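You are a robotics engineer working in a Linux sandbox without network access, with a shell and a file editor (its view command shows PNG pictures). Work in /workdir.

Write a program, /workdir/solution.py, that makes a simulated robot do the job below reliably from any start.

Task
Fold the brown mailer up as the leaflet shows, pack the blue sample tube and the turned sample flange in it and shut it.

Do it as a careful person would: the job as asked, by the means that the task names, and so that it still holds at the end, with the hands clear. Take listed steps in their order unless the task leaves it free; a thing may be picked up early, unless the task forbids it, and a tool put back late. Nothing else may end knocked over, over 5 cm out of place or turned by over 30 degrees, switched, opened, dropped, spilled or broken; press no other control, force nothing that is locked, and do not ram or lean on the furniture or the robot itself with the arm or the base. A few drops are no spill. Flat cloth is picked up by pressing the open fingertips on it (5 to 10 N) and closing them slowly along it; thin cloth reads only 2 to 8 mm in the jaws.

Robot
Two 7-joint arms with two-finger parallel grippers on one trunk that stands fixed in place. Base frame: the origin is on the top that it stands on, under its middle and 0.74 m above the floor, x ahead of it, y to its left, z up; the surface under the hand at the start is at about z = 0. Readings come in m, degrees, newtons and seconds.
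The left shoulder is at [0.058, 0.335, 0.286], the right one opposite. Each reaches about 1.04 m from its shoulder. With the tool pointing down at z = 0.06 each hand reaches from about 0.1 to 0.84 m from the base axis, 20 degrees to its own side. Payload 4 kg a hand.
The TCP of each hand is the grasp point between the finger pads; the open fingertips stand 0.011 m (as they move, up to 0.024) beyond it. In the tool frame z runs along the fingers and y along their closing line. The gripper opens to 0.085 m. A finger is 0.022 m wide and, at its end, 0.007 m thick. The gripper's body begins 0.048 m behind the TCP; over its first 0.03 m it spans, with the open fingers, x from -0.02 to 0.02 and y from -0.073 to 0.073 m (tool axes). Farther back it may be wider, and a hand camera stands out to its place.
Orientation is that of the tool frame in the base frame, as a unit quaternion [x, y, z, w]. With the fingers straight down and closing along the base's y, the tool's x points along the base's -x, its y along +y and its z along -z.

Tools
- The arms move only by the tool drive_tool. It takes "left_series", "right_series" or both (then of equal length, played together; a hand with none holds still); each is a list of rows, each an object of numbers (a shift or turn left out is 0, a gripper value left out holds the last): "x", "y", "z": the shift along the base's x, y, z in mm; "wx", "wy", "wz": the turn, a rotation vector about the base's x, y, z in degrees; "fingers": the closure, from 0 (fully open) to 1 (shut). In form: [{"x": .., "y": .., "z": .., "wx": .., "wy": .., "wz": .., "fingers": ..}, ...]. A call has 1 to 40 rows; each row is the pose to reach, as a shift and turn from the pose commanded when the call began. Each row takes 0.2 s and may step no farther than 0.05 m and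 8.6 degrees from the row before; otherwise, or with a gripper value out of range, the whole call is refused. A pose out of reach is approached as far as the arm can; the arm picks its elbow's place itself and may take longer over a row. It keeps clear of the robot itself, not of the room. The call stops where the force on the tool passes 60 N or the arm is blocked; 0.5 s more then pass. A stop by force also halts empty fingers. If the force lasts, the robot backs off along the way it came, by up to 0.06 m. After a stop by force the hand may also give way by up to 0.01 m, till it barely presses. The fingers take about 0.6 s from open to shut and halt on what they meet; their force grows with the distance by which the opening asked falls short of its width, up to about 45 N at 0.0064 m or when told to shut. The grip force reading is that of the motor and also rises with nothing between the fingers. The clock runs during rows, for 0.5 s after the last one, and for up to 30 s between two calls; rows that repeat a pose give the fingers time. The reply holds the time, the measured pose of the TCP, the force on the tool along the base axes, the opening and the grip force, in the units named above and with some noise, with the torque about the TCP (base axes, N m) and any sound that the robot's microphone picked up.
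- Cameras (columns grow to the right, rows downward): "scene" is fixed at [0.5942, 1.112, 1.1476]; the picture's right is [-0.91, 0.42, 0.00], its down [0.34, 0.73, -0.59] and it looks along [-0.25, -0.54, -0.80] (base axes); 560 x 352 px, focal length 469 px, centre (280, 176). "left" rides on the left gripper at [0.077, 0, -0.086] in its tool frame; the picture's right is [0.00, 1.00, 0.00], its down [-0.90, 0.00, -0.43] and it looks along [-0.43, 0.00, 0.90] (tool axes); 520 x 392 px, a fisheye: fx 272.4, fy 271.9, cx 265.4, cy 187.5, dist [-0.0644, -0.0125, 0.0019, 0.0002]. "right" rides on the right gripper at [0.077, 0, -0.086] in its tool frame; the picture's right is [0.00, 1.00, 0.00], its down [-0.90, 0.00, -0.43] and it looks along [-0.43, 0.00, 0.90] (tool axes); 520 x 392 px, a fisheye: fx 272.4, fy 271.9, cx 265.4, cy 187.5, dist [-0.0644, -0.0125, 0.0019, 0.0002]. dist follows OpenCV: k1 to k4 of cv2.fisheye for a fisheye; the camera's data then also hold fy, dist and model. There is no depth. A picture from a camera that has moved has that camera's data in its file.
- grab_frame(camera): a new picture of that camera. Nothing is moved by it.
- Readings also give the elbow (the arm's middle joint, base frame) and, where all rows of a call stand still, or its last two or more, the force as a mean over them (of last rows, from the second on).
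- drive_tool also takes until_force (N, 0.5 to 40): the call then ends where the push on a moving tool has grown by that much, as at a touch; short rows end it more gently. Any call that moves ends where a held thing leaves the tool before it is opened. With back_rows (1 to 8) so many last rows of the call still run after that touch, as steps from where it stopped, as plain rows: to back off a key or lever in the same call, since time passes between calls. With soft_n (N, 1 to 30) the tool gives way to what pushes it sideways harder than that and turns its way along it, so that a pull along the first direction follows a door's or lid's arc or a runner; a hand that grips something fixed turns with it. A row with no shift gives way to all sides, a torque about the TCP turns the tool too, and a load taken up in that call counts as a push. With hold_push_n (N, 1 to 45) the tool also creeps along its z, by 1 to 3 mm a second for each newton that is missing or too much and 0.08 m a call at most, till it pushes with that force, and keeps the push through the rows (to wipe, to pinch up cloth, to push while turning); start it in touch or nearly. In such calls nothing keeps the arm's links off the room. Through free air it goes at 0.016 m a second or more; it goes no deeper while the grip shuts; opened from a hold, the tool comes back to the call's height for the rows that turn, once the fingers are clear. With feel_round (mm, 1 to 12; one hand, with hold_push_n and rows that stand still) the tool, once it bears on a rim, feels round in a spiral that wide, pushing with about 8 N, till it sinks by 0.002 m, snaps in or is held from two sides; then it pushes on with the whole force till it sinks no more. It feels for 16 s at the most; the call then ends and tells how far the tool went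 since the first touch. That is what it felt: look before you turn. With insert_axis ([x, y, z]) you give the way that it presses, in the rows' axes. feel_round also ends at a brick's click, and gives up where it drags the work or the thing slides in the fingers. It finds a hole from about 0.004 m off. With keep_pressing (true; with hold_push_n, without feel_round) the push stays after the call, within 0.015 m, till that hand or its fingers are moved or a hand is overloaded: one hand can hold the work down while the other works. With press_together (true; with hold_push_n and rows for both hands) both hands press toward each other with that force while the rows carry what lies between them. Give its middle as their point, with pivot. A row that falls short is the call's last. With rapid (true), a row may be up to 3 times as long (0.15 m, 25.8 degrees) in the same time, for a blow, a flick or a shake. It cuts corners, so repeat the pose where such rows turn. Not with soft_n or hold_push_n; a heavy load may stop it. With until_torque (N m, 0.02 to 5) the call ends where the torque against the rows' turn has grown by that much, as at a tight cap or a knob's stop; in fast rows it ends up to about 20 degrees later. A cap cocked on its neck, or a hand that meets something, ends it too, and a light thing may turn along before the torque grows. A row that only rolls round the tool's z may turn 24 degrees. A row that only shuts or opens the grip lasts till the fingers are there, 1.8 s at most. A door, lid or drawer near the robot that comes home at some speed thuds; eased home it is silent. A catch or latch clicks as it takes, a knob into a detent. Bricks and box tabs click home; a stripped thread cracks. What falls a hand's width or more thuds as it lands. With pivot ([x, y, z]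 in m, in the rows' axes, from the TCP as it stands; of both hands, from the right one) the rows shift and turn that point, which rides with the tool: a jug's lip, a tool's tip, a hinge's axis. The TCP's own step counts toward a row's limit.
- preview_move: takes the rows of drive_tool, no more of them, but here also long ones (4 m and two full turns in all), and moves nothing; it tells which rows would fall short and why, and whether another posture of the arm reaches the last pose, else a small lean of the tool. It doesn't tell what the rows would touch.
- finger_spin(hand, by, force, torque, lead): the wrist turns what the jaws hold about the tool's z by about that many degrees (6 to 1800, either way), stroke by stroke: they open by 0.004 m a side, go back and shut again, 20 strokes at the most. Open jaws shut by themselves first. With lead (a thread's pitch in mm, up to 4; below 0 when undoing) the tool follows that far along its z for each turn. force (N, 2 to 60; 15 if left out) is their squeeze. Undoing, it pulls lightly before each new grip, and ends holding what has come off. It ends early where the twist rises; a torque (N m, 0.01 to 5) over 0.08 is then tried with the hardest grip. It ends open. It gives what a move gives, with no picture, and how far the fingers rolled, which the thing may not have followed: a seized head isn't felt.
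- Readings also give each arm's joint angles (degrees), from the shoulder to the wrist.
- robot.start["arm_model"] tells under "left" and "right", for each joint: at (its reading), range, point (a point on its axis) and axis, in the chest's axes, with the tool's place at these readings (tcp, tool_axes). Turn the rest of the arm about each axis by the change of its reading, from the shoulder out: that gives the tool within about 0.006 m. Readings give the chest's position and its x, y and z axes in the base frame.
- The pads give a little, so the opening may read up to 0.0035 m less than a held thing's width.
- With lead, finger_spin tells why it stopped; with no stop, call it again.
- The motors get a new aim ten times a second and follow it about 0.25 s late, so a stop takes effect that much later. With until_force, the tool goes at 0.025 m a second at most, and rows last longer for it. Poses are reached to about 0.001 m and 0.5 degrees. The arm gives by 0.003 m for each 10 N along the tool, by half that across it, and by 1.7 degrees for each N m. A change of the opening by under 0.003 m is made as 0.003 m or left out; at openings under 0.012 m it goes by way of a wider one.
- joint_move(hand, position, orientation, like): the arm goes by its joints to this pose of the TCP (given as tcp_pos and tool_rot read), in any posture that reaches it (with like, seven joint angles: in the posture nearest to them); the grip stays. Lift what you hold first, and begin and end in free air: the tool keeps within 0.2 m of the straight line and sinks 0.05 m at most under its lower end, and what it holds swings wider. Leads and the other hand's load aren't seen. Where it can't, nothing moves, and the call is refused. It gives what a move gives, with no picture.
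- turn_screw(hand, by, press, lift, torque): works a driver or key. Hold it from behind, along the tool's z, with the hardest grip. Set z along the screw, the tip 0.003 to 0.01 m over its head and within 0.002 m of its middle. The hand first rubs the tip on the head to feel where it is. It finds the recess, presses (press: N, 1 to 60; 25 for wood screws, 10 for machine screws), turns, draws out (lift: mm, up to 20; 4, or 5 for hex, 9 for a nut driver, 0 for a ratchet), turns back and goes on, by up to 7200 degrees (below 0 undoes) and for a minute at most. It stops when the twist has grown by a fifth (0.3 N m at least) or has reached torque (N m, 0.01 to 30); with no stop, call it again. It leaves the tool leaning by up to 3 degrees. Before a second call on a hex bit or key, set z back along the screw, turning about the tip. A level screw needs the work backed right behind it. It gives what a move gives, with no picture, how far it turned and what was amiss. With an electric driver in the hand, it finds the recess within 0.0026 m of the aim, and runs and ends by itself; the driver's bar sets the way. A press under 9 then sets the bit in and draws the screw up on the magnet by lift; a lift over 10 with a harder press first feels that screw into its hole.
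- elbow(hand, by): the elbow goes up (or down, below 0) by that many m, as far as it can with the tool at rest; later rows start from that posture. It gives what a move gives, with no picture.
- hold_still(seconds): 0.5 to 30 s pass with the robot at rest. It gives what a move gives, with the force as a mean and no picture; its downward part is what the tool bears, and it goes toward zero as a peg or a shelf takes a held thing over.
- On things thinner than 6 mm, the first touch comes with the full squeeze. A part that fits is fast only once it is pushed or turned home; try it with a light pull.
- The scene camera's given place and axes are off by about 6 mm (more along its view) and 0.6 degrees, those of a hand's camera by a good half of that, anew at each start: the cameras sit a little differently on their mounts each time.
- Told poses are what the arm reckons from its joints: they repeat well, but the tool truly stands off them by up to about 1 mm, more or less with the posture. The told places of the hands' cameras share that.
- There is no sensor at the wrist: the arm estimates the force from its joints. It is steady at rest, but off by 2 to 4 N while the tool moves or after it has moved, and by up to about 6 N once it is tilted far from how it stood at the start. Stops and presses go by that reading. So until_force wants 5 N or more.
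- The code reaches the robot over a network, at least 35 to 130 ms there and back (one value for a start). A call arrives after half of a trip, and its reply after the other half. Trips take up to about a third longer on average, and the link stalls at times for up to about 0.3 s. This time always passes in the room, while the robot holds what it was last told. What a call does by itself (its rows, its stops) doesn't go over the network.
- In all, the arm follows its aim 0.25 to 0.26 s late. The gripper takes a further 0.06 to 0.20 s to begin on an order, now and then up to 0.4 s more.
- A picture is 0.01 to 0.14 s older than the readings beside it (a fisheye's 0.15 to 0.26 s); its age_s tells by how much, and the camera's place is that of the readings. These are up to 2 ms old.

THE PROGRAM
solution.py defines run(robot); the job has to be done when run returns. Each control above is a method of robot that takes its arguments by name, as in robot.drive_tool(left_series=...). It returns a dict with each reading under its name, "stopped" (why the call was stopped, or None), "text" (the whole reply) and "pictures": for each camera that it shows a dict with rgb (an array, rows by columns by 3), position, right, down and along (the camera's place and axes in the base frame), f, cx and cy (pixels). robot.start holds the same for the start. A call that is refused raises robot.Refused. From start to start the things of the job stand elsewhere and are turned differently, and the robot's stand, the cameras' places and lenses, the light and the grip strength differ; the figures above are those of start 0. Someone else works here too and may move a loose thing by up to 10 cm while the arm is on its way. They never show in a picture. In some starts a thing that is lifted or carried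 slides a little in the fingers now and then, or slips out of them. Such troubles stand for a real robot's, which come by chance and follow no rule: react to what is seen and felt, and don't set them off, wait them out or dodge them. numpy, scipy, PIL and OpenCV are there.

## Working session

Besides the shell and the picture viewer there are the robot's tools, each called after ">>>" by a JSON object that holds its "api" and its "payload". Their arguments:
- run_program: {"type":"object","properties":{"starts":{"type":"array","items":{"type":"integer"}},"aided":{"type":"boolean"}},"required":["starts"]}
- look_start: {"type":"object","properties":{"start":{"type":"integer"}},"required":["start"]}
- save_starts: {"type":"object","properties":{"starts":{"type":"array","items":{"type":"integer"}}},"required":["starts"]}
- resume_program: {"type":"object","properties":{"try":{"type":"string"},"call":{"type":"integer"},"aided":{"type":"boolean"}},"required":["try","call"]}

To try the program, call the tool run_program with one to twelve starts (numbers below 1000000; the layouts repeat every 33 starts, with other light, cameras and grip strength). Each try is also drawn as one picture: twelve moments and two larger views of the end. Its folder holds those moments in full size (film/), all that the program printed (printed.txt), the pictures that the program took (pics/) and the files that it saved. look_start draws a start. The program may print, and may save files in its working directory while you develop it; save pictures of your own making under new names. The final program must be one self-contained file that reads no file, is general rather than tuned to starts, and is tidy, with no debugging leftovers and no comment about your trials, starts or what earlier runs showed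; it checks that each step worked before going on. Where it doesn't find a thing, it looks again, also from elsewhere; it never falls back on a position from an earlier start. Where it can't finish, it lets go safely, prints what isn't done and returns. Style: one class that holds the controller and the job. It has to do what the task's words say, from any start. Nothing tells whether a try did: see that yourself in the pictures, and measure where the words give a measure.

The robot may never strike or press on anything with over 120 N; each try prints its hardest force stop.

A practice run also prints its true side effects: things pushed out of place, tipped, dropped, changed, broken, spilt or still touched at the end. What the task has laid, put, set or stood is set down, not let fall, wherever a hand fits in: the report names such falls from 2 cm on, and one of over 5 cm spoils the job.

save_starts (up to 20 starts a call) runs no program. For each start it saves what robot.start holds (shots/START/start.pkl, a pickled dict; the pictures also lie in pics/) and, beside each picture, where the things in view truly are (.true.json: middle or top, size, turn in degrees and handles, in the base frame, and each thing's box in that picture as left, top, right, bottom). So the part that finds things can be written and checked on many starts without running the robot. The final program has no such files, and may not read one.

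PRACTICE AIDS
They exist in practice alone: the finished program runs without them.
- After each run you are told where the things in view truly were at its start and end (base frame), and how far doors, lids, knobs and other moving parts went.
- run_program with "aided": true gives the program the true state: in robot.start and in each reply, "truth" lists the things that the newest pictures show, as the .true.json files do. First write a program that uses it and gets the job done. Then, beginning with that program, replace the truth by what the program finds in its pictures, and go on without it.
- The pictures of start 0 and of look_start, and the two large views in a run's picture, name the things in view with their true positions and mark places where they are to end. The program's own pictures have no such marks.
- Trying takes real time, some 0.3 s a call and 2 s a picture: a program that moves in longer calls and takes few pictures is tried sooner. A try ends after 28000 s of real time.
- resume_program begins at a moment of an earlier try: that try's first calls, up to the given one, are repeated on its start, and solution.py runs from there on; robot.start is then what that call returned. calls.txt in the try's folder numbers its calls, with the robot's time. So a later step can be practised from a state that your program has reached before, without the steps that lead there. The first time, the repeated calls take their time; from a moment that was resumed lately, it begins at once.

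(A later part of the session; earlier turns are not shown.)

>>> {"api": "run_program", "payload": {"starts": [10,13,23,31,6,7,18], "aided": true}}

```text
start 10: the program ran to its end; ended at 1528 s after 865 calls; force stops 0; side effects: none; picture: runs/069_start10/film.png
truly, at the start (base frame, m): brown mailer middle [0.31, 0.385, 0.002], turned -156.0 degrees; blue sample tube middle [0.544, 0.576, 0.01], turned -81.0 degrees; brown mailer inside top [0.311, 0.382, 0.003], turned -156.0 degrees; turned sample flange middle [0.223, 0.1, 0.009], turned 7.0 degrees; brown mailer left front ear middle [0.389, 0.518, 0.002], turned to -0.0 degrees (shut 90.0, open 0.0); brown mailer left wall top middle [0.465, 0.454, 0.002], turned to 0.0 degrees (shut 90.0, open 0.0); brown mailer left inner wall middle [0.496, 0.468, 0.002], turned to 0.0 degrees (shut 90.0, open 0.0); brown mailer left outer wall middle [0.433, 0.44, 0.002], turned to -0.0 degrees (shut 90.0, open 0.0); brown mailer tuck flap middle [0.417, 0.143, 0.002], turned to -0.0 degrees (shut 90.0, open 0.0); brown mailer right lid wing middle [0.277, 0.174, 0.002], turned to 0.0 degrees (shut 90.0, open 0.0); brown mailer left back ear middle [0.461, 0.355, 0.002], turned to 0.0 degrees (shut 90.0, open 0.0); brown mailer lid middle [0.382, 0.221, 0.002], turned to -0.0 degrees (shut 90.0, open 0.0); brown mailer front wall middle [0.273, 0.468, 0.002], turned to 0.0 degrees (shut 90.0, open 0.0); leaflet middle [0.638, 0.164, 0.133], turned -120.0 degrees; brown mailer right back ear middle [0.23, 0.253, 0.002], turned to 0.0 degrees (shut 90.0, open 0.0); brown mailer left lid wing middle [0.488, 0.268, 0.002], turned to 0.0 degrees (shut 90.0, open 0.0)
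truly, at the end (base frame, m): brown mailer middle [0.308, 0.263, 0.002], turned 138.0 degrees; brown mailer left wall top middle [0.382, 0.196, 0.065], turned to 89.6 degrees (shut 90.0, open 0.0); brown mailer lid middle [0.307, 0.263, 0.062], turned to 91.1 degrees (shut 90.0, open 0.0); brown mailer left lid wing middle [0.376, 0.201, 0.039], turned to 89.1 degrees (shut 90.0, open 0.0); brown mailer left inner wall middle [0.379, 0.198, 0.034], turned to 89.8 degrees (shut 90.0, open 0.0); brown mailer left outer wall middle [0.384, 0.193, 0.033], turned to 89.6 degrees (shut 90.0, open 0.0); brown mailer back wall middle [0.268, 0.22, 0.033], turned to 91.2 degrees (shut 90.0, open 0.0); brown mailer front wall middle [0.348, 0.307, 0.033], turned to 89.2 degrees (shut 90.0, open 0.0); brown mailer tuck flap middle [0.346, 0.305, 0.032], turned to 88.5 degrees (shut 90.0, open 0.0); brown mailer right wall top middle [0.233, 0.331, 0.064], turned to 91.4 degrees (shut 90.0, open 0.0); brown mailer right inner wall middle [0.236, 0.328, 0.033], turned to 87.9 degrees (shut 90.0, open 0.0); brown mailer right outer wall middle [0.231, 0.333, 0.033], turned to 89.6 degrees (shut 90.0, open 0.0); leaflet middle [0.638, 0.164, 0.133], turned -120.0 degrees
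truly, parts that move: brown mailer left front ear turns from 90 (shut) to 0 (open) degrees: -0 at the start, -49.5 to 145.7 on the way, 89.5 at the end; brown mailer left wall top turns from 90 (shut) to 0 (open) degrees: 0 at the start, -0.7 to 98.7 on the way, 89.6 at the end; brown mailer left inner wall turns from 90 (shut) to 0 (open) degrees: 0 at the start, -0.1 to 101.6 on the way, 89.8 at the end; brown mailer left outer wall turns from 90 (shut) to 0 (open) degrees: -0 at the start, -0.1 to 90.5 on the way, 89.6 at the end; brown mailer tuck flap turns from 90 (shut) to 0 (open) degrees: -0 at the start, -32 to 110.9 on the way, 88.5 at the end; brown mailer right lid wing turns from 90 (shut) to 0 (open) degrees: 0 at the start, 0 to 147.4 on the way, 89 at the end; brown mailer left back ear turns from 90 (shut) to 0 (open) degrees: 0 at the start, -27.9 to 142.1 on the way, 89.5 at the end; brown mailer lid turns from 90 (shut) to 0 (open) degrees: -0 at the start, -62.3 to 91.1 on the way, 91.1 at the end
The front wall is not folded yet.

start 13: the program ran to its end; ended at 1651 s after 963 calls; force stops 0; side effects: none; picture: runs/069_start13/film.png
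truly, at the start (base frame, m): brown mailer middle [0.119, 0.164, 0.002], turned 21.0 degrees; blue sample tube middle [0.281, 0.425, 0.01], turned 76.0 degrees; brown mailer inside top [0.118, 0.168, 0.003], turned 21.0 degrees; turned sample flange middle [0.003, -0.095, 0.009], turned 21.0 degrees; tape measure middle [0.49, 0.76, 0.033], turned -120.0 degrees; brown mailer right front ear middle [0.269, 0.125, 0.002], turned to -0.0 degrees (shut 90.0, open 0.0); leaflet middle [0.528, 0.255, 0.133], turned -91.0 degrees; brown mailer right inner wall middle [0.31, 0.236, 0.002], turned to 0.0 degrees (shut 90.0, open 0.0); brown mailer right wall top middle [0.278, 0.224, 0.002], turned to 0.0 degrees (shut 90.0, open 0.0); brown mailer right outer wall middle [0.246, 0.212, 0.002], turned to -0.0 degrees (shut 90.0, open 0.0); brown mailer front wall middle [0.151, 0.079, 0.002], turned to 0.0 degrees (shut 90.0, open 0.0); brown mailer right back ear middle [0.206, 0.292, 0.002], turned to 0.0 degrees (shut 90.0, open 0.0); brown mailer right lid wing middle [0.164, 0.373, 0.002], turned to 0.0 degrees (shut 90.0, open 0.0)
truly, at the end (base frame, m): brown mailer middle [0.291, -0.129, 0.002], turned -112.0 degrees; blue sample tube middle [0.282, -0.154, 0.013], turned -147.0 degrees; brown mailer inside top [0.295, -0.131, 0.003], turned -112.0 degrees; turned sample flange middle [0.003, -0.095, 0.009], turned 21.0 degrees; brown mailer left lid wing middle [0.396, -0.069, 0.125], turned to 82.4 degrees (shut 90.0, open 0.0); brown mailer tuck flap middle [0.4, -0.173, 0.183], turned to 56.9 degrees (shut 90.0, open 0.0); brown mailer lid middle [0.378, -0.164, 0.111], turned to -35.7 degrees (shut 90.0, open 0.0); brown mailer right lid wing middle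 [0.326, -0.244, 0.125], turned to 86.5 degrees (shut 90.0, open 0.0); brown mailer left wall top middle [0.328, -0.036, 0.065], turned to 90.1 degrees (shut 90.0, open 0.0); brown mailer left inner wall middle [0.327, -0.04, 0.034], turned to 89.3 degrees (shut 90.0, open 0.0); brown mailer left outer wall middle [0.33, -0.033, 0.033], turned to 89.6 degrees (shut 90.0, open 0.0); brown mailer back wall middle [0.346, -0.151, 0.033], turned to 89.6 degrees (shut 90.0, open 0.0); brown mailer right wall top middle [0.254, -0.222, 0.065], turned to 89.1 degrees (shut 90.0, open 0.0); brown mailer front wall middle [0.236, -0.107, 0.033], turned to 89.1 degrees (shut 90.0, open 0.0); brown mailer right outer wall middle [0.253, -0.225, 0.033], turned to 89.6 degrees (shut 90.0, open 0.0); brown mailer right inner wall middle [0.255, -0.219, 0.034], turned to 90.3 degrees (shut 90.0, open 0.0)
truly, parts that move: brown mailer right front ear turns from 90 (shut) to 0 (open) degrees: -0 at the start, -27.9 to 143.6 on the way, 89.5 at the end; brown mailer right inner wall turns from 90 (shut) to 0 (open) degrees: 0 at the start, -0.1 to 107 on the way, 90.3 at the end; brown mailer right wall top turns from 90 (shut) to 0 (open) degrees: 0 at the start, 0 to 99.4 on the way, 89.1 at the end; brown mailer right outer wall turns from 90 (shut) to 0 (open) degrees: -0 at the start, -0.1 to 90.4 on the way, 89.6 at the end; brown mailer front wall turns from 90 (shut) to 0 (open) degrees: 0 at the start, 0 to 147.1 on the way, 89.1 at the end; brown mailer right back ear turns from 90 (shut) to 0 (open) degrees: 0 at the start, -33.1 to 143.9 on the way, 89.5 at the end; brown mailer right lid wing turns from 90 (shut) to 0 (open) degrees: 0 at the start, -0.9 to 146.9 on the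 way, 86.5 at the end; brown mailer left front ear turns from 90 (shut) to 0 (open) degrees: -0 at the start, -27.9 to 143.3 on the way, 89.5 at the end

start 23: the program ran to its end; ended at 1570 s after 835 calls; force stops 1, the hardest at 60 N; side effects: none; picture: runs/069_start23/film.png
truly, at the start (base frame, m): brown mailer middle [0.105, 0.158, 0.002], turned 27.0 degrees; blue sample tube middle [0.175, 0.589, 0.01], turned -112.0 degrees; brown mailer inside top [0.103, 0.162, 0.003], turned 27.0 degrees; turned sample flange middle [0.102, -0.082, 0.009], turned 90.0 degrees; leaflet middle [0.485, 0.178, 0.133], turned -85.0 degrees; brown mailer right front ear middle [0.258, 0.137, 0.002], turned to -0.0 degrees (shut 90.0, open 0.0); brown mailer front wall middle [0.147, 0.078, 0.002], turned to 0.0 degrees (shut 90.0, open 0.0); brown mailer right wall top middle [0.256, 0.237, 0.002], turned to 0.0 degrees (shut 90.0, open 0.0); brown mailer right inner wall middle [0.286, 0.252, 0.002], turned to 0.0 degrees (shut 90.0, open 0.0); brown mailer right outer wall middle [0.225, 0.22, 0.002], turned to -0.0 degrees (shut 90.0, open 0.0); tape measure middle [0.489, 0.86, 0.033], turned -120.0 degrees; brown mailer right back ear middle [0.176, 0.296, 0.002], turned to 0.0 degrees (shut 90.0, open 0.0); brown mailer left front ear middle [0.034, 0.021, 0.002], turned to -0.0 degrees (shut 90.0, open 0.0)
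truly, at the end (base frame, m): brown mailer middle [0.305, -0.249, 0.002], turned 91.0 degrees; blue sample tube middle [0.175, 0.589, 0.01], turned -112.0 degrees; brown mailer inside top [0.301, -0.249, 0.003], turned 91.0 degrees; turned sample flange middle [0.304, 0.502, 0.009], turned 132.0 degrees; brown mailer tuck flap middle [0.184, -0.25, 0.193], turned to 1.2 degrees (shut 90.0, open 0.0); brown mailer right lid wing middle [0.219, -0.135, 0.117], turned to -0.6 degrees (shut 90.0, open 0.0); brown mailer lid middle [0.22, -0.25, 0.116], turned to -25.1 degrees (shut 90.0, open 0.0); brown mailer right wall top middle [0.304, -0.149, 0.065], turned to 90.5 degrees (shut 90.0, open 0.0); brown mailer left lid wing middle [0.221, -0.365, 0.117], turned to 0.3 degrees (shut 90.0, open 0.0); brown mailer right back ear middle [0.271, -0.149, 0.032], turned to 89.5 degrees (shut 90.0, open 0.0); brown mailer right inner wall middle [0.304, -0.153, 0.033], turned to 88.9 degrees (shut 90.0, open 0.0); brown mailer right outer wall middle [0.304, -0.146, 0.033], turned to 89.6 degrees (shut 90.0, open 0.0); brown mailer right front ear middle [0.337, -0.149, 0.032], turned to 89.5 degrees (shut 90.0, open 0.0); brown mailer back wall middle [0.246, -0.25, 0.033], turned to 89.3 degrees (shut 90.0, open 0.0); brown mailer left wall top middle [0.306, -0.349, 0.065], turned to 87.8 degrees (shut 90.0, open 0.0); brown mailer front wall middle [0.365, -0.248, 0.033], turned to 88.9 degrees (shut 90.0, open 0.0)
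truly, parts that move: brown mailer right front ear turns from 90 (shut) to 0 (open) degrees: -0 at the start, -27.7 to 147.8 on the way, 89.5 at the end; brown mailer front wall turns from 90 (shut) to 0 (open) degrees: 0 at the start, 0 to 146.3 on the way, 88.9 at the end; brown mailer right wall top turns from 90 (shut) to 0 (open) degrees: 0 at the start, 0 to 99.3 on the way, 90.5 at the end; brown mailer right inner wall turns from 90 (shut) to 0 (open) degrees: 0 at the start, 0 to 108.9 on the way, 88.9 at the end; brown mailer right outer wall turns from 90 (shut) to 0 (open) degrees: -0 at the start, -0.1 to 90.4 on the way, 89.6 at the end; brown mailer right back ear turns from 90 (shut) to 0 (open) degrees: 0 at the start, -29 to 141.4 on the way, 89.5 at the end; brown mailer left front ear turns from 90 (shut) to 0 (open) degrees: -0 at the start, -27.7 to 146.7 on the way, 89.5 at the end; brown mailer back wall turns from 90 (shut) to 0 (open) degrees: -0 at the start, -0.1 to 147.3 on the way, 89.3 at the end

start 31: the program ran to its end; ended at 1407 s after 805 calls; force stops 0; side effects: none; picture: runs/069_start31/film.png
truly, at the start (base frame, m): brown mailer middle [0.232, 0.458, 0.002], turned -149.0 degrees; blue sample tube middle [0.561, 0.532, 0.01], turned -94.0 degrees; brown mailer inside top [0.234, 0.454, 0.003], turned -149.0 degrees; turned sample flange middle [0.138, 0.047, 0.009], turned -74.0 degrees; leaflet middle [0.495, 0.041, 0.133], turned -132.0 degrees; brown mailer left inner wall middle [0.407, 0.563, 0.002], turned to 0.0 degrees (shut 90.0, open 0.0); brown mailer left wall top middle [0.378, 0.545, 0.002], turned to 0.0 degrees (shut 90.0, open 0.0); brown mailer left outer wall middle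 [0.348, 0.527, 0.002], turned to -0.0 degrees (shut 90.0, open 0.0); brown mailer left front ear middle [0.295, 0.599, 0.002], turned to -0.0 degrees (shut 90.0, open 0.0); brown mailer left back ear middle [0.386, 0.446, 0.002], turned to 0.0 degrees (shut 90.0, open 0.0); brown mailer front wall middle [0.186, 0.535, 0.002], turned to 0.0 degrees (shut 90.0, open 0.0); brown mailer tuck flap middle [0.368, 0.231, 0.002], turned to -0.0 degrees (shut 90.0, open 0.0); brown mailer left lid wing middle [0.424, 0.363, 0.002], turned to 0.0 degrees (shut 90.0, open 0.0); brown mailer back wall middle [0.279, 0.38, 0.002], turned to -0.0 degrees (shut 90.0, open 0.0); brown mailer right lid wing middle [0.226, 0.244, 0.002], turned to 0.0 degrees (shut 90.0, open 0.0); brown mailer lid middle [0.324, 0.304, 0.002], turned to -0.0 degrees (shut 90.0, open 0.0)
truly, at the end (base frame, m): brown mailer front wall middle [0.407, 0.212, 0.033], turned to 89.2 degrees (shut 90.0, open 0.0); brown mailer tuck flap middle [0.406, 0.215, 0.033], turned to 89.2 degrees (shut 90.0, open 0.0); brown mailer lid middle [0.378, 0.264, 0.063], turned to 90.4 degrees (shut 90.0, open 0.0); brown mailer left wall top middle [0.291, 0.215, 0.065], turned to 87.7 degrees (shut 90.0, open 0.0); leaflet middle [0.495, 0.041, 0.133], turned -132.0 degrees; brown mailer left lid wing middle [0.297, 0.219, 0.04], turned to 89.0 degrees (shut 90.0, open 0.0); brown mailer left inner wall middle [0.294, 0.217, 0.034], turned to 91.7 degrees (shut 90.0, open 0.0); brown mailer left outer wall middle [0.288, 0.213, 0.033], turned to 89.6 degrees (shut 90.0, open 0.0); brown mailer right wall top middle [0.465, 0.313, 0.064], turned to 94.3 degrees (shut 90.0, open 0.0); brown mailer right lid wing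 middle [0.458, 0.31, 0.04], turned to 89.0 degrees (shut 90.0, open 0.0); brown mailer back wall middle [0.349, 0.315, 0.033], turned to 91.2 degrees (shut 90.0, open 0.0); brown mailer right inner wall middle [0.462, 0.311, 0.033], turned to 85.1 degrees (shut 90.0, open 0.0); brown mailer right outer wall middle [0.468, 0.315, 0.033], turned to 89.6 degrees (shut 90.0, open 0.0)
truly, parts that move: brown mailer left inner wall turns from 90 (shut) to 0 (open) degrees: 0 at the start, 0 to 110.3 on the way, 91.7 at the end; brown mailer left wall top turns from 90 (shut) to 0 (open) degrees: 0 at the start, -0.1 to 97.8 on the way, 87.7 at the end; brown mailer left outer wall turns from 90 (shut) to 0 (open) degrees: -0 at the start, -0 to 90.5 on the way, 89.6 at the end; brown mailer left front ear turns from 90 (shut) to 0 (open) degrees: -0 at the start, -44.7 to 146.1 on the way, 89.5 at the end; brown mailer left back ear turns from 90 (shut) to 0 (open) degrees: 0 at the start, -34.3 to 144.4 on the way, 89.5 at the end; brown mailer front wall turns from 90 (shut) to 0 (open) degrees: 0 at the start, 0 to 151.1 on the way, 89.2 at the end; brown mailer tuck flap turns from 90 (shut) to 0 (open) degrees: -0 at the start, -32.3 to 107.8 on the way, 89.2 at the end; brown mailer left lid wing turns from 90 (shut) to 0 (open) degrees: 0 at the start, 0 to 140.6 on the way, 89 at the end

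start 6: the program ran to its end; ended at 1447 s after 825 calls; force stops 0; side effects: none; picture: runs/069_start6/film.png
truly, at the start (base frame, m): brown mailer middle [0.339, 0.408, 0.002], turned -109.0 degrees; blue sample tube middle [0.587, 0.635, 0.01], turned -137.0 degrees; brown mailer inside top [0.343, 0.406, 0.003], turned -109.0 degrees; turned sample flange middle [0.09, 0.144, 0.009], turned 179.0 degrees; brown mailer left inner wall middle [0.406, 0.601, 0.002], turned to 0.0 degrees (shut 90.0, open 0.0); brown mailer left wall top middle [0.395, 0.568, 0.002], turned to 0.0 degrees (shut 90.0, open 0.0); brown mailer left outer wall middle [0.383, 0.535, 0.002], turned to -0.0 degrees (shut 90.0, open 0.0); brown mailer left front ear middle [0.296, 0.556, 0.002], turned to -0.0 degrees (shut 90.0, open 0.0); brown mailer left back ear middle [0.465, 0.498, 0.002], turned to 0.0 degrees (shut 90.0, open 0.0); leaflet middle [0.573, 0.048, 0.133], turned -142.0 degrees; brown mailer left lid wing middle [0.547, 0.458, 0.002], turned to 0.0 degrees (shut 90.0, open 0.0); brown mailer front wall middle [0.254, 0.437, 0.002], turned to 0.0 degrees (shut 90.0, open 0.0); brown mailer back wall middle [0.425, 0.378, 0.002], turned to -0.0 degrees (shut 90.0, open 0.0); brown mailer right inner wall middle [0.272, 0.215, 0.002], turned to 0.0 degrees (shut 90.0, open 0.0); brown mailer right back ear middle [0.382, 0.259, 0.002], turned to 0.0 degrees (shut 90.0, open 0.0); brown mailer right lid wing middle [0.472, 0.24, 0.002], turned to 0.0 degrees (shut 90.0, open 0.0)
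truly, at the end (base frame, m): brown mailer lid middle [0.404, 0.364, 0.062], turned to 91.2 degrees (shut 90.0, open 0.0); brown mailer front wall middle [0.449, 0.325, 0.033], turned to 89.2 degrees (shut 90.0, open 0.0); brown mailer left wall top middle [0.339, 0.287, 0.065], turned to 84.6 degrees (shut 90.0, open 0.0); brown mailer tuck flap middle [0.447, 0.327, 0.032], turned to 88.4 degrees (shut 90.0, open 0.0); brown mailer left lid wing middle [0.344, 0.293, 0.039], turned to 89.1 degrees (shut 90.0, open 0.0); brown mailer left inner wall middle [0.342, 0.29, 0.034], turned to 94.7 degrees (shut 90.0, open 0.0); brown mailer left outer wall middle [0.337, 0.284, 0.033], turned to 89.6 degrees (shut 90.0, open 0.0); brown mailer right wall top middle [0.469, 0.44, 0.065], turned to 91.0 degrees (shut 90.0, open 0.0); brown mailer back wall middle [0.359, 0.401, 0.033], turned to 91.1 degrees (shut 90.0, open 0.0); brown mailer right lid wing middle [0.463, 0.434, 0.039], turned to 89.0 degrees (shut 90.0, open 0.0); brown mailer right inner wall middle [0.466, 0.437, 0.033], turned to 88.4 degrees (shut 90.0, open 0.0); brown mailer right outer wall middle [0.471, 0.442, 0.033], turned to 89.6 degrees (shut 90.0, open 0.0); leaflet middle [0.573, 0.048, 0.133], turned -142.0 degrees
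truly, parts that move: brown mailer left inner wall turns from 90 (shut) to 0 (open) degrees: 0 at the start, -0.2 to 102.2 on the way, 94.7 at the end; brown mailer left wall top turns from 90 (shut) to 0 (open) degrees: 0 at the start, 0 to 97.7 on the way, 84.6 at the end; brown mailer left outer wall turns from 90 (shut) to 0 (open) degrees: -0 at the start, -0.1 to 90.6 on the way, 89.6 at the end; brown mailer left front ear turns from 90 (shut) to 0 (open) degrees: -0 at the start, -47.1 to 146.2 on the way, 89.5 at the end; brown mailer left back ear turns from 90 (shut) to 0 (open) degrees: 0 at the start, -21.9 to 144.2 on the way, 89.5 at the end; brown mailer left lid wing turns from 90 (shut) to 0 (open) degrees: 0 at the start, 0 to 142.4 on the way, 89.1 at the end; brown mailer front wall turns from 90 (shut) to 0 (open) degrees: 0 at the start, 0 to 151.7 on the way, 89.2 at the end; brown mailer back wall turns from 90 (shut) to 0 (open) degrees: -0 at the start, -0 to 144.4 on the way, 91.1 at the end

start 7: the program ran to its end; ended at 1570 s after 884 calls; force stops 0; side effects: none; picture: runs/069_start7/film.png
truly, at the start (base frame, m): brown mailer middle [0.196, 0.094, 0.002], turned -152.0 degrees; blue sample tube middle [0.188, 0.309, 0.01], turned 96.0 degrees; brown mailer inside top [0.198, 0.09, 0.003], turned -152.0 degrees; turned sample flange middle [0.089, -0.144, 0.009], turned 136.0 degrees; leaflet middle [0.557, 0.105, 0.133], turned -100.0 degrees; brown mailer left lid wing middle [0.382, -0.012, 0.002], turned to 0.0 degrees (shut 90.0, open 0.0); brown mailer left back ear middle [0.35, 0.073, 0.002], turned to 0.0 degrees (shut 90.0, open 0.0); tape measure middle [0.54, 0.71, 0.033], turned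 -120.0 degrees; brown mailer lid middle [0.28, -0.065, 0.002], turned to -0.0 degrees (shut 90.0, open 0.0); brown mailer back wall middle [0.238, 0.013, 0.002], turned to -0.0 degrees (shut 90.0, open 0.0); brown mailer left outer wall middle [0.316, 0.156, 0.002], turned to -0.0 degrees (shut 90.0, open 0.0); brown mailer left wall top middle [0.347, 0.172, 0.002], turned to 0.0 degrees (shut 90.0, open 0.0); brown mailer left inner wall middle [0.377, 0.188, 0.002], turned to 0.0 degrees (shut 90.0, open 0.0); brown mailer tuck flap middle [0.319, -0.141, 0.002], turned to -0.0 degrees (shut 90.0, open 0.0); brown mailer left front ear middle [0.267, 0.231, 0.002], turned to -0.0 degrees (shut 90.0, open 0.0); brown mailer right lid wing middle [0.178, -0.119, 0.002], turned to 0.0 degrees (shut 90.0, open 0.0)
truly, at the end (base frame, m): brown mailer lid middle [0.321, 0.127, 0.062], turned to 91.2 degrees (shut 90.0, open 0.0); brown mailer left wall top middle [0.286, 0.221, 0.065], turned to 85.8 degrees (shut 90.0, open 0.0); brown mailer front wall middle [0.265, 0.106, 0.033], turned to 89.2 degrees (shut 90.0, open 0.0); brown mailer tuck flap middle [0.268, 0.107, 0.032], turned to 88.4 degrees (shut 90.0, open 0.0); brown mailer right wall top middle [0.355, 0.033, 0.064], turned to 93.4 degrees (shut 90.0, open 0.0); brown mailer left lid wing middle [0.29, 0.214, 0.039], turned to 89.1 degrees (shut 90.0, open 0.0); brown mailer left inner wall middle [0.288, 0.217, 0.034], turned to 93.5 degrees (shut 90.0, open 0.0); brown mailer left outer wall middle [0.285, 0.224, 0.033], turned to 89.6 degrees (shut 90.0, open 0.0); brown mailer back wall middle [0.376, 0.147, 0.033], turned to 91.1 degrees (shut 90.0, open 0.0); brown mailer right lid wing middle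 [0.353, 0.04, 0.039], turned to 89.0 degrees (shut 90.0, open 0.0); brown mailer right outer wall middle [0.357, 0.03, 0.033], turned to 89.6 degrees (shut 90.0, open 0.0); brown mailer right inner wall middle [0.354, 0.036, 0.033], turned to 86.0 degrees (shut 90.0, open 0.0); leaflet middle [0.557, 0.105, 0.133], turned -100.0 degrees
truly, parts that move: brown mailer left lid wing turns from 90 (shut) to 0 (open) degrees: 0 at the start, -0.3 to 143.7 on the way, 89.1 at the end; brown mailer left back ear turns from 90 (shut) to 0 (open) degrees: 0 at the start, -37.6 to 144.3 on the way, 89.5 at the end; brown mailer lid turns from 90 (shut) to 0 (open) degrees: -0 at the start, -62.7 to 91.2 on the way, 91.2 at the end; brown mailer back wall turns from 90 (shut) to 0 (open) degrees: -0 at the start, -0 to 149.3 on the way, 91.1 at the end; brown mailer left outer wall turns from 90 (shut) to 0 (open) degrees: -0 at the start, -0.1 to 90.7 on the way, 89.6 at the end; brown mailer left wall top turns from 90 (shut) to 0 (open) degrees: 0 at the start, 0 to 97.5 on the way, 85.8 at the end; brown mailer left inner wall turns from 90 (shut) to 0 (open) degrees: 0 at the start, 0 to 109 on the way, 93.5 at the end; brown mailer tuck flap turns from 90 (shut) to 0 (open) degrees: -0 at the start, -32.5 to 105.9 on the way, 88.4 at the end

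start 18: the program ran to its end; ended at 1434 s after 835 calls; force stops 1, the hardest at 60 N; side effects: none; picture: runs/069_start18/film.png
truly, at the start (base frame, m): brown mailer middle [0.286, 0.335, 0.002], turned 177.0 degrees; blue sample tube middle [0.486, 0.524, 0.01], turned -80.0 degrees; brown mailer inside top [0.286, 0.331, 0.003], turned 177.0 degrees; leaflet middle [0.531, 0.041, 0.133], turned -137.0 degrees; brown mailer left lid wing middle [0.393, 0.15, 0.002], turned to 0.0 degrees (shut 90.0, open 0.0); brown mailer tuck flap middle [0.274, 0.07, 0.002], turned to -0.0 degrees (shut 90.0, open 0.0); brown mailer lid middle [0.278, 0.156, 0.002], turned to -0.0 degrees (shut 90.0, open 0.0); brown mailer left front ear middle [0.416, 0.418, 0.002], turned to -0.0 degrees (shut 90.0, open 0.0); brown mailer left back ear middle [0.408, 0.24, 0.002], turned to 0.0 degrees (shut 90.0, open 0.0); brown mailer back wall middle [0.282, 0.244, 0.002], turned to -0.0 degrees (shut 90.0, open 0.0); brown mailer front wall middle [0.29, 0.425, 0.002], turned to 0.0 degrees (shut 90.0, open 0.0); brown mailer left wall top middle [0.456, 0.327, 0.002], turned to 0.0 degrees (shut 90.0, open 0.0); brown mailer left outer wall middle [0.421, 0.329, 0.002], turned to -0.0 degrees (shut 90.0, open 0.0); brown mailer left inner wall middle [0.49, 0.325, 0.002], turned to 0.0 degrees (shut 90.0, open 0.0); brown mailer right lid wing middle [0.163, 0.16, 0.002], turned to 0.0 degrees (shut 90.0, open 0.0); brown mailer right back ear middle [0.156, 0.252, 0.002], turned to 0.0 degrees (shut 90.0, open 0.0)
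truly, at the end (base frame, m): brown mailer front wall middle [0.434, 0.273, 0.033], turned to 89.2 degrees (shut 90.0, open 0.0); brown mailer left wall top middle [0.319, 0.253, 0.065], turned to 88.0 degrees (shut 90.0, open 0.0); brown mailer tuck flap middle [0.432, 0.275, 0.032], turned to 88.5 degrees (shut 90.0, open 0.0); brown mailer lid middle [0.395, 0.318, 0.062], turned to 91.1 degrees (shut 90.0, open 0.0); brown mailer left lid wing middle [0.325, 0.258, 0.039], turned to 89.0 degrees (shut 90.0, open 0.0); brown mailer left inner wall middle [0.322, 0.255, 0.034], turned to 91.3 degrees (shut 90.0, open 0.0); brown mailer left outer wall middle [0.317, 0.25, 0.033], turned to 89.6 degrees (shut 90.0, open 0.0); brown mailer back wall middle [0.357, 0.362, 0.033], turned to 91.2 degrees (shut 90.0, open 0.0); brown mailer right wall top middle [0.471, 0.383, 0.065], turned to 87.2 degrees (shut 90.0, open 0.0); brown mailer right lid wing middle [0.465, 0.378, 0.039], turned to 89.1 degrees (shut 90.0, open 0.0); leaflet middle [0.531, 0.041, 0.133], turned -137.0 degrees; brown mailer right inner wall middle [0.468, 0.381, 0.034], turned to 92.2 degrees (shut 90.0, open 0.0); brown mailer right outer wall middle [0.474, 0.385, 0.033], turned to 89.6 degrees (shut 90.0, open 0.0)
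truly, parts that move: brown mailer left lid wing turns from 90 (shut) to 0 (open) degrees: 0 at the start, 0 to 141.8 on the way, 89 at the end; brown mailer tuck flap turns from 90 (shut) to 0 (open) degrees: -0 at the start, -32.4 to 110.7 on the way, 88.5 at the end; brown mailer lid turns from 90 (shut) to 0 (open) degrees: -0 at the start, -63.5 to 91.1 on the way, 91.1 at the end; brown mailer left front ear turns from 90 (shut) to 0 (open) degrees: -0 at the start, -46.7 to 144.7 on the way, 89.5 at the end; brown mailer left back ear turns from 90 (shut) to 0 (open) degrees: 0 at the start, -27.9 to 144.6 on the way, 89.5 at the end; brown mailer back wall turns from 90 (shut) to 0 (open) degrees: -0 at the start, -0.1 to 147 on the way, 91.2 at the end; brown mailer front wall turns from 90 (shut) to 0 (open) degrees: 0 at the start, 0 to 151.6 on the way, 89.2 at the end; brown mailer left wall top turns from 90 (shut) to 0 (open) degrees: 0 at the start, -0.1 to 97.3 on the way, 88 at the end
The back wall is not folded yet.
```

```bash
cd /workdir; grep -h RESULT /tmp/f*.txt; for s in 10 13 23 31 6 7 18; do echo "== $s"; grep -E "TROUBLE|FAILED|DONE|CRASH|stopped" runs/069_start$s/steps.txt | cut -c1-170 | awk '{k=$3$4$5$6$7; if(k!=p) print; p=k}'; done
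```

```text
RESULT 0 OK t1129 cpu60 rss 251 jm 58 []
RESULT 10 OK t1064 cpu55 rss 237 jm 67 []
RESULT 12 OK t1030 cpu42 rss 232 jm 54 []
RESULT 13 OK t1087 cpu88 rss 257 jm 57 []
RESULT 14 OK t1033 cpu40 rss 235 jm 57 []
RESULT 18 OK t1038 cpu46 rss 238 jm 63 []
RESULT 19 OK t1052 cpu68 rss 240 jm 61 []
RESULT 22 OK t1172 cpu50 rss 229 jm 69 []
RESULT 25 OK t1075 cpu53 rss 231 jm 63 []
RESULT 27 OK t1051 cpu54 rss 264 jm 61 []
RESULT 30 OK t1098 cpu49 rss 237 jm 62 []
RESULT 31 OK t1044 cpu45 rss 230 jm 52 []
RESULT 32 OK t1009 cpu49 rss 231 jm 57 []
RESULT 5 OK t1130 cpu59 rss 259 jm 63 []
RESULT 6 OK t1028 cpu46 rss 231 jm 60 []
RESULT 8 OK t1062 cpu52 rss 253 jm 57 []
RESULT 9 OK t1061 cpu45 rss 249 jm 60 []
== 10
865 t1528 DONE [0.308 0.263 0.002 138.0 t0] f=89 b=91 lid=91 tuck=88 fe-=90 fe+=90 be-=90 be+=90 o-=90 t-=90 i-=90 o+=90 t+=91 i+=88 w-=89 w+=89
== 13
838 t1505 TROUBLE the flange is not in the fingers None
961 t1647 FAILED the flange cannot be put into the mailer [0.291 -0.129 0.002 -112.0 t0] f=89 b=90 lid=-36 tuck=57 fe-=90 fe+=90 be-=90 be+=90 o-=90 t-=90 i-=89 o+=90 t+=
== 23
524 t1024    !! stopped in row 2 (right hand): the force on the tool passed its limit at 60 N (the readings are from after the stop); the commanded pose is now the measur
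833 t1567 FAILED the left hand does not get where it is sent [0.305 -0.249 0.002 91.0 t0] f=89 b=89 lid=-25 fe-=90 fe+=90 be-=90 be+=90 o-=90 t-=88 i-=92 o+=90 t+=90 i+=8
== 31
805 t1407 DONE [0.378 0.264 0.002 29.0 t0] f=89 b=91 lid=90 tuck=89 fe-=90 fe+=90 be-=90 be+=90 o-=90 t-=88 i-=92 o+=90 t+=94 i+=85 w-=89 w+=89
== 6
825 t1446 DONE [0.404 0.363 0.002 50.0 t0] f=89 b=91 lid=91 tuck=88 fe-=90 fe+=90 be-=90 be+=90 o-=90 t-=85 i-=95 o+=90 t+=91 i+=88 w-=89 w+=89
== 7
884 t1570 DONE [0.321 0.127 0.002 -70.0 t0] f=89 b=91 lid=91 tuck=88 fe-=90 fe+=90 be-=90 be+=90 o-=90 t-=86 i-=94 o+=90 t+=93 i+=86 w-=89 w+=89
== 18
175 t324    !! stopped in row 3 (left hand): the force on the tool passed its limit at 60 N (the readings are from after the stop); the commanded pose is now the measured
175 t324 TROUBLE the right hand was stopped in a fold stopped in row 3 (left hand): the force on the tool passed its limit at 60 N (the readings are from after the stop);
835 t1434 DONE [0.395 0.318 0.002 41.0 t0] f=89 b=91 lid=91 tuck=88 fe-=90 fe+=90 be-=90 be+=90 o-=90 t-=88 i-=91 o+=90 t+=87 i+=92 w-=89 w+=89
```

```bash
cd /workdir && cat lg.sh; grep -v "^[0-9]* t[0-9]*       " runs/069_start13/steps.txt | tail -26 | cut -c1-150 | head -14; bash lg.sh runs/069_start13 824 846
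```

```text
#!/bin/bash
# lg.sh folder from to
awk -v a=$2 -v b=$3 '/^[0-9]/{n=$1} n>=a && n<=b' $1/log.txt | sed -E 's/^    \[([^]]*)\].*/ [\1]/' | cut -c1-150 | sed 's/drive_tool//; s/_series//g; s/stop=None//' | paste -sd' ' | sed -E 's/ ([0-9]+) +(elbow |joint_move |hold_still )?t([0-9]+\.)/\n\1 \2t\3/g' | tr -s ' ' | tr -d "'()" | cut -c1-${4:-200}
861 t1530   at -1,1,0  | err 2,-1,0  sh0.97 v168-170
861 t1530 transfer flange left -42,0,-91 [ 0.003 -0.095  5.749] [ 0.286 -0.094 -3.52 ]
871 t1544   refind flange [ 0.003 -0.095  5.749] err 0,0,0
871 t1544 TROUBLE the flange is not in the fingers None
877 t1548   at -2,1,0  | err 0,-1,0  sh0.98 v173-175
877 t1548 transfer flange left -42,0,-91 [ 0.003 -0.095  5.749] [ 0.287 -0.093 -3.517]
887 t1562   refind flange [ 0.003 -0.096  5.749] err 0,-1,0
887 t1562 TROUBLE the flange is not in the fingers None
893 t1566   at 0,1,0  | err 1,-1,0  sh0.97 v178-180
893 t1566 transfer flange left -42,0,-91 [ 0.003 -0.096  5.749] [ 0.287 -0.094 -3.518]
904 t1581   refind flange [ 0.005 -0.095  5.749] err 2,0,0
904 t1581 TROUBLE the flange is not in the fingers None
910 t1586   at -1,1,0  | err 1,1,0  sh0.95 v183-185
910 t1586 transfer flange left -42,0,-91 [ 0.005 -0.095  5.749] [ 0.288 -0.094 -3.522]
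826 joint_move t1490.5 [] [0.291 -0.129 0.002 -112.0 t0]
827 t1493.5 [left, 11] l tip 76,-282,81 z-7,-42,-91 F1,3,0 op74.3 ff0 q78,42,-7,94,-18,61,-43 [0.291 -0.129 0.002 -112.0 t0]
828 joint_move t1494.5 [] [0.291 -0.129 0.002 -112.0 t0]
830 t1495.5 [left, 1] l tip 76,-282,46 z-6,-42,-90 F1,2,1 op74.3 ff0 q82,45,-2,95,-22,57,-38 [0.291 -0.129 0.002 -112.0 t0]
831 t1496.3 [left, 1] l tip 76,-282,42 z-6,-42,-91 F1,2,2 op74.3 ff0 q82,46,-2,96,-22,57,-37 [0.291 -0.129 0.002 -112.0 t0]
832 t1497.1 [left, 3] l tip 76,-282,42 z-6,-42,-91 F1,2,2 op74.3 ff0 q82,46,-2,96,-22,57,-37 [0.291 -0.129 0.002 -112.0 t0]
833 t1498.1 [left, 1] l tip 76,-285,36 z-6,-42,-91 F1,2,2 op44.5 ff0 q82,46,-2,96,-22,57,-37 [0.291 -0.129 0.002 -112.0 t0]
834 t1499.1 [left, 2] l tip 75,-285,49 z-6,-42,-90 F1,1,-2 op44.5 ff0 q82,44,-2,95,-22,58,-38 [0.291 -0.129 0.002 -112.0 t0]
835 t1501.1 [left, 7] l tip 82,-241,140 z-6,-42,-91 F1,2,-1 op44.5 ff0 q79,39,-1,85,-19,74,-41 [0.291 -0.129 0.002 -112.0 t0]
836 t1502.5 [right, 4] r tip 148,103,284 z-54,-21,-82 F-1,-1,-1 op85.1 ff0 q26,8,64,116,-34,86,-156 [0.291 -0.129 0.002 -112.0 t0]
837 t1505.0 [left, 9] l tip 73,-212,131 z21,-53,-82 F1,1,1 op85.1 ff0 q73,39,10,96,-40,69,-77 [0.291 -0.129 0.002 -112.0 t0]
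839 t1506.5 [left, 4] l tip 60,-180,180 z21,-53,-82 F2,1,-1 op85.1 ff0 q70,36,12,90,-37,78,-79 [0.291 -0.129 0.002 -112.0 t0]
840 t1508.5 [left, 7] l tip -65,31,198 z50,-22,-84 F1,0,-1 op85.1 ff0 q39,34,6,89,-39,70,-10 [0.291 -0.129 0.002 -112.0 t0]
842 t1510.0 [right, 2] r tip 114,95,242 z-53,-22,-82 F0,-2,-1 op85.1 ff0 q29,13,64,122,-39,80,-152 [0.291 -0.129 0.002 -112.0 t0]
845 t1514.3 [left, 11] l tip 76,-286,80 z-6,-42,-91 F1,4,1 op74.3 ff0 q83,41,0,95,-23,61,-39 [0.291 -0.129 0.002 -112.0 t0]
```

```bash
cd /workdir && grep -v "^[0-9]* t[0-9]*       " runs/069_start23/steps.txt | tail -42 | cut -c1-190; bash lg.sh runs/069_start23 515 530;  bash lg.sh runs/069_start23 822 835
```

```text
210 t443 rub left 150,27,3 4 [0.151 0.015 1.009]
225 t467   at 2,0,-8  | err 0,1,0  sh0.88 v73-75
225 t467 push right 204,-65,0 3 [0.143 0.032 0.992]
242 t501   at -1,2,-1  | err -2,0,1  sh0.82 v77-81
242 t501 rub right 150,27,3 4 [0.184 0.001 0.989]
257 t524   at 3,-1,-9  | err -2,1,0  sh1.00 v83-85
257 t524 FRONT WALL right [0.185 0.002 0.837] slack 0.009 k 30,-142,30 hold 0,35,3 0,100,0 0,0,-100
293 t582   at 2,0,0 f=86 fe-=-12 fe+=-12 | err -1,0,0  sh0.98 v88-91
293 t582 lead [ 0.302 -0.308  0.   ]
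310 t617   at 0,0,0  | err 1,0,0  sh0.89 v93-95
310 t617 HANDLE left [ 0.303 -0.308  0.007] slack 0.013 k 0,314,30 hold 0,166,3 97,0,-26 -26,0,-97
342 t676   at -1,0,0 tuck=34 | err 1,0,0  sh0.90 v98-101
342 t676 BACK WALL left [ 0.303 -0.308  0.007] slack 0.011 k 0,283,69 hold 0,-25,3 0,-95,-31 0,31,-95
397 t783   at 0,-2,0 b=81 lid=-24 tuck=1 be-=-13 be+=-13 | err 0,-1,0  sh0.81 v104-107
397 t783 lead [ 0.332 -0.248 -0.873]
412 t808   at -1,-3,1  | err -1,-1,0  sh0.83 v109-111
412 t808 FRONT EAR+ right [ 0.328 -0.249 -0.858] slack 0.030 k 169,-115,70 hold -30,-60,34 -97,1,-26 26,3,-97
443 t867   at 1,0,0 fe+=86 | err 0,0,0  sh0.85 v114-117
443 t867 lead [ 0.302 -0.248 -4.712]
483 t947   at 0,0,0 b=75 | err -1,-1,0  sh0.75 v120-126
483 t947 FRONT EAR- right [ 0.303 -0.249 -4.71 ] slack 0.030 k -170,-114,70 hold 30,-60,34 100,0,0 0,3,-100
520 t1015   at 0,0,0 fe-=86 | err 0,-1,0  sh0.76 v129-135
520 t1015 BACK EAR+ left [ 0.304 -0.249 -4.711] slack 0.012 k 165,126,55 hold -35,-5,3 -84,-48,-26 22,13,-97
524 t1024    !! stopped in row 2 (right hand): the force on the tool passed its limit at 60 N (the readings are from after the stop); the commanded pose is now the measured one
556 t1078   at 0,1,0 f=78 be+=83 | err 1,0,0  sh0.77 v138-144
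556 t1078 lead [ 0.333 -0.128 -4.189]
573 t1109   at -1,0,0 f=87 | err 0,0,0  sh0.91 v146-148
573 t1109 BACK EAR- right [ 0.333 -0.129 -4.191] slack 0.030 k -165,127,54 hold 35,-5,3 87,50,0 0,0,-100
608 t1167   at 0,0,0 be-=82 | err 0,0,0  sh0.89 v151-154
608 t1167 SIDE WALL- right [ 0.333 -0.129 -4.191] slack 0.025 k -258,-2,30 hold 62,-5,3 87,-50,0 0,0,-100
652 t1244   at -4,0,0 be+=78 o-=45 t-=7 i-=15 | err 0,0,0  sh0.87 v157-160
652 t1244 INNER WALL- right [ 0.333 -0.129 -4.188] slack 0.028 k -242,-2,122 hold 102,47,29 0,-100,-3 0,3,-100
691 t1311    !! heard: click, click
709 t1346   at 0,0,0 b=89 be-=90 be+=83 o-=90 t-=88 i-=92 | err -1,0,-1  sh0.92 v163-166
709 t1346 lead [ 0.302 -0.248 -4.712]
729 t1386   at 1,-1,0  | err -1,0,0  sh0.77 v168-172
729 t1386 SIDE WALL+ left [ 0.303 -0.248 -4.71 ] slack 0.024 k 258,-2,30 hold -40,-60,34 97,-1,26 26,3,-97
773 t1463   at 3,-1,0 o+=44 t+=15 i+=6 | err -1,0,1  sh0.81 v175-178
773 t1463 INNER WALL+ left [ 0.304 -0.249 -4.703] slack 0.018 k 242,-2,122 hold -40,-60,34 -100,0,0 0,3,-100
815 t1537    !! heard: click, click
833 t1567   at 0,-1,0 be+=90 o+=90 t+=90 i+=89 | err 0,1,0  sh0.81 v181-181
833 t1567 FAILED the left hand does not get where it is sent [0.305 -0.249 0.002 91.0 t0] f=89 b=89 lid=-25 fe-=90 fe+=90 be-=90 be+=90 o-=90 t-=88 i-=92 o+=90 t+=90 i+=89
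516 t1010.7 [left, 17] l tip 106,43,356 z-34,0,-94 F1,1,0 op85.3 ff0 q48,15,-17,82,-4,66,-63 [0.303 -0.249 0.002 90.0 t0]
518 t1014.6 [right, 15] r tip -179,-18,153 z34,0,-94 F0,1,1 op85.3 ff0 q-79,27,-54,120,5,53,82 [0.303 -0.249 0.002 90.0 t0]
521 t1021.2 [right, 16] r tip -35,-5,75 z22,13,-97 F1,0,1 op45.2 ff0 q-18,22,-15,132,-12,35,-46 [0.303 -0.249 0.002 90.0 t0]
522 joint_move t1022.8 [] [0.303 -0.249 0.002 90.0 t0]
524 t1024.2 [right, 2] stop=stopped in row 2 right hand: the force on the tool passed its limit at 60 N the readings are from r tip -35,-6,22 z23,13,-97 F0,1,0 op45.2 ff0 q-8,31,-3,135,-26,25,-30 [0.3
525 t1025.9 [right, 5] r tip -35,-6,5 z22,13,-97 F1,3,11 op46.0 ff1 q-9,34,-5,135,-28,21,-28 [0.303 -0.249 0.002 90.0 t0]
526 t1027.2 [right, 1] r tip -35,-6,5 z23,13,-97 F0,2,23 op47.6 ff5 q-9,34,-4,135,-28,21,-28 [0.303 -0.249 0.002 90.0 t0]
527 t1031.3 [left, 15] l tip 165,126,55 z-55,14,-82 F1,0,-2 op0.0 ff17 q48,33,-8,137,-120,26,-28 r tip -35,-6,5 z22,13,-97 F0,2,23 op47.6 ff5 q-9,34,-4,135,-28,21,-28 [0.303 -0.249 0.002 90.0 t0]
528 joint_move t1032.5 [] r tip -35,-6,5 z22,13,-97 F0,1,23 op47.6 ff4 q-9,34,-4,135,-28,21,-28 [0.303 -0.249 0.002 90.0 t0]
530 t1033.9 [left, 3] l tip 165,125,6 z-55,14,-82 F1,2,5 op0.0 ff17 q58,43,5,138,-128,38,-20 r tip -35,-6,5 z22,13,-97 F0,1,22 op47.3 ff5 q-9,34,-4,135,-28,21,-28 [0.303 -0.249 0.002 90.0 t0]
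822 hold_still t1551.2 [] r tip -41,-59,31 z0,3,-100 F1,3,8 op2.9 ff16 q8,28,1,130,-2,24,-95 [0.305 -0.249 0.002 91.0 t0]
823 t1552.7 [left, 4] l tip 100,-2,70 z0,0,-100 F0,1,-2 op0.0 ff15 q35,56,-55,83,-132,-66,82 r tip -41,-59,31 z0,3,-100 F1,2,8 op2.9 ff17 q8,28,1,130,-2,24,-95 [0.305 -0.249 0.002 91.0 t0]
824 t1553.7 [left, 2] l tip 101,-2,120 z0,0,-100 F1,-1,-1 op0.0 ff15 q34,52,-58,80,-135,-72,84 r tip -41,-59,31 z0,3,-100 F1,2,8 op2.9 ff16 q8,28,1,130,-2,24,-95 [0.305 -0.249 0.002 91.0 t0]
825 t1554.7 [right, 2] r tip -40,-59,29 z0,4,-100 F0,2,0 op43.9 ff0 q8,29,1,129,-2,24,-94 [0.305 -0.249 0.002 91.0 t0]
826 t1556.2 [right, 4] r tip -40,-61,94 z0,4,-100 F1,-1,1 op43.9 ff0 q9,19,2,125,-2,37,-95 [0.305 -0.249 0.002 91.0 t0]
827 t1558.9 [right, 10] r tip -119,23,248 z57,-1,-82 F0,2,0 op85.3 ff0 q-26,9,22,119,-26,82,-95 [0.305 -0.249 0.002 91.0 t0]
829 t1564.0 [left, 21] l tip 76,21,176 z-26,-39,-88 F1,1,-2 op85.3 ff0 q34,70,-98,101,-84,-99,176 [0.305 -0.249 0.002 91.0 t0]
830 t1564.9 [left, 2] l tip 76,21,176 z-26,-39,-88 F0,1,-3 op85.3 ff0 q34,65,-92,101,-88,-93,175 [0.305 -0.249 0.002 91.0 t0]
831 t1565.7 [left, 6] l tip 76,21,176 z-26,-39,-88 F0,1,-3 op85.3 ff0 q34,65,-92,101,-88,-93,175 [0.305 -0.249 0.002 91.0 t0]
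832 t1566.5 [left, 6] l tip 76,21,176 z-26,-39,-88 F0,1,-3 op85.3 ff0 q34,65,-92,101,-88,-93,175 [0.305 -0.249 0.002 91.0 t0]
833 t1567.3 [left, 6] l tip 76,21,176 z-26,-39,-88 F0,1,-3 op85.3 ff0 q34,65,-92,101,-88,-93,175 [0.305 -0.249 0.002 91.0 t0]
834 t1568.8 [left, 4] l tip 92,44,230 z-26,-39,-88 F1,1,-1 op85.3 ff0 q35,60,-98,100,-93,-98,175 [0.305 -0.249 0.002 91.0 t0]
835 t1570.2 [right, 4] r tip -153,24,296 z57,-1,-82 F1,2,0 op85.3 ff0 q-28,8,24,110,-24,92,-96 [0.305 -0.249 0.002 91.0 t0]
```

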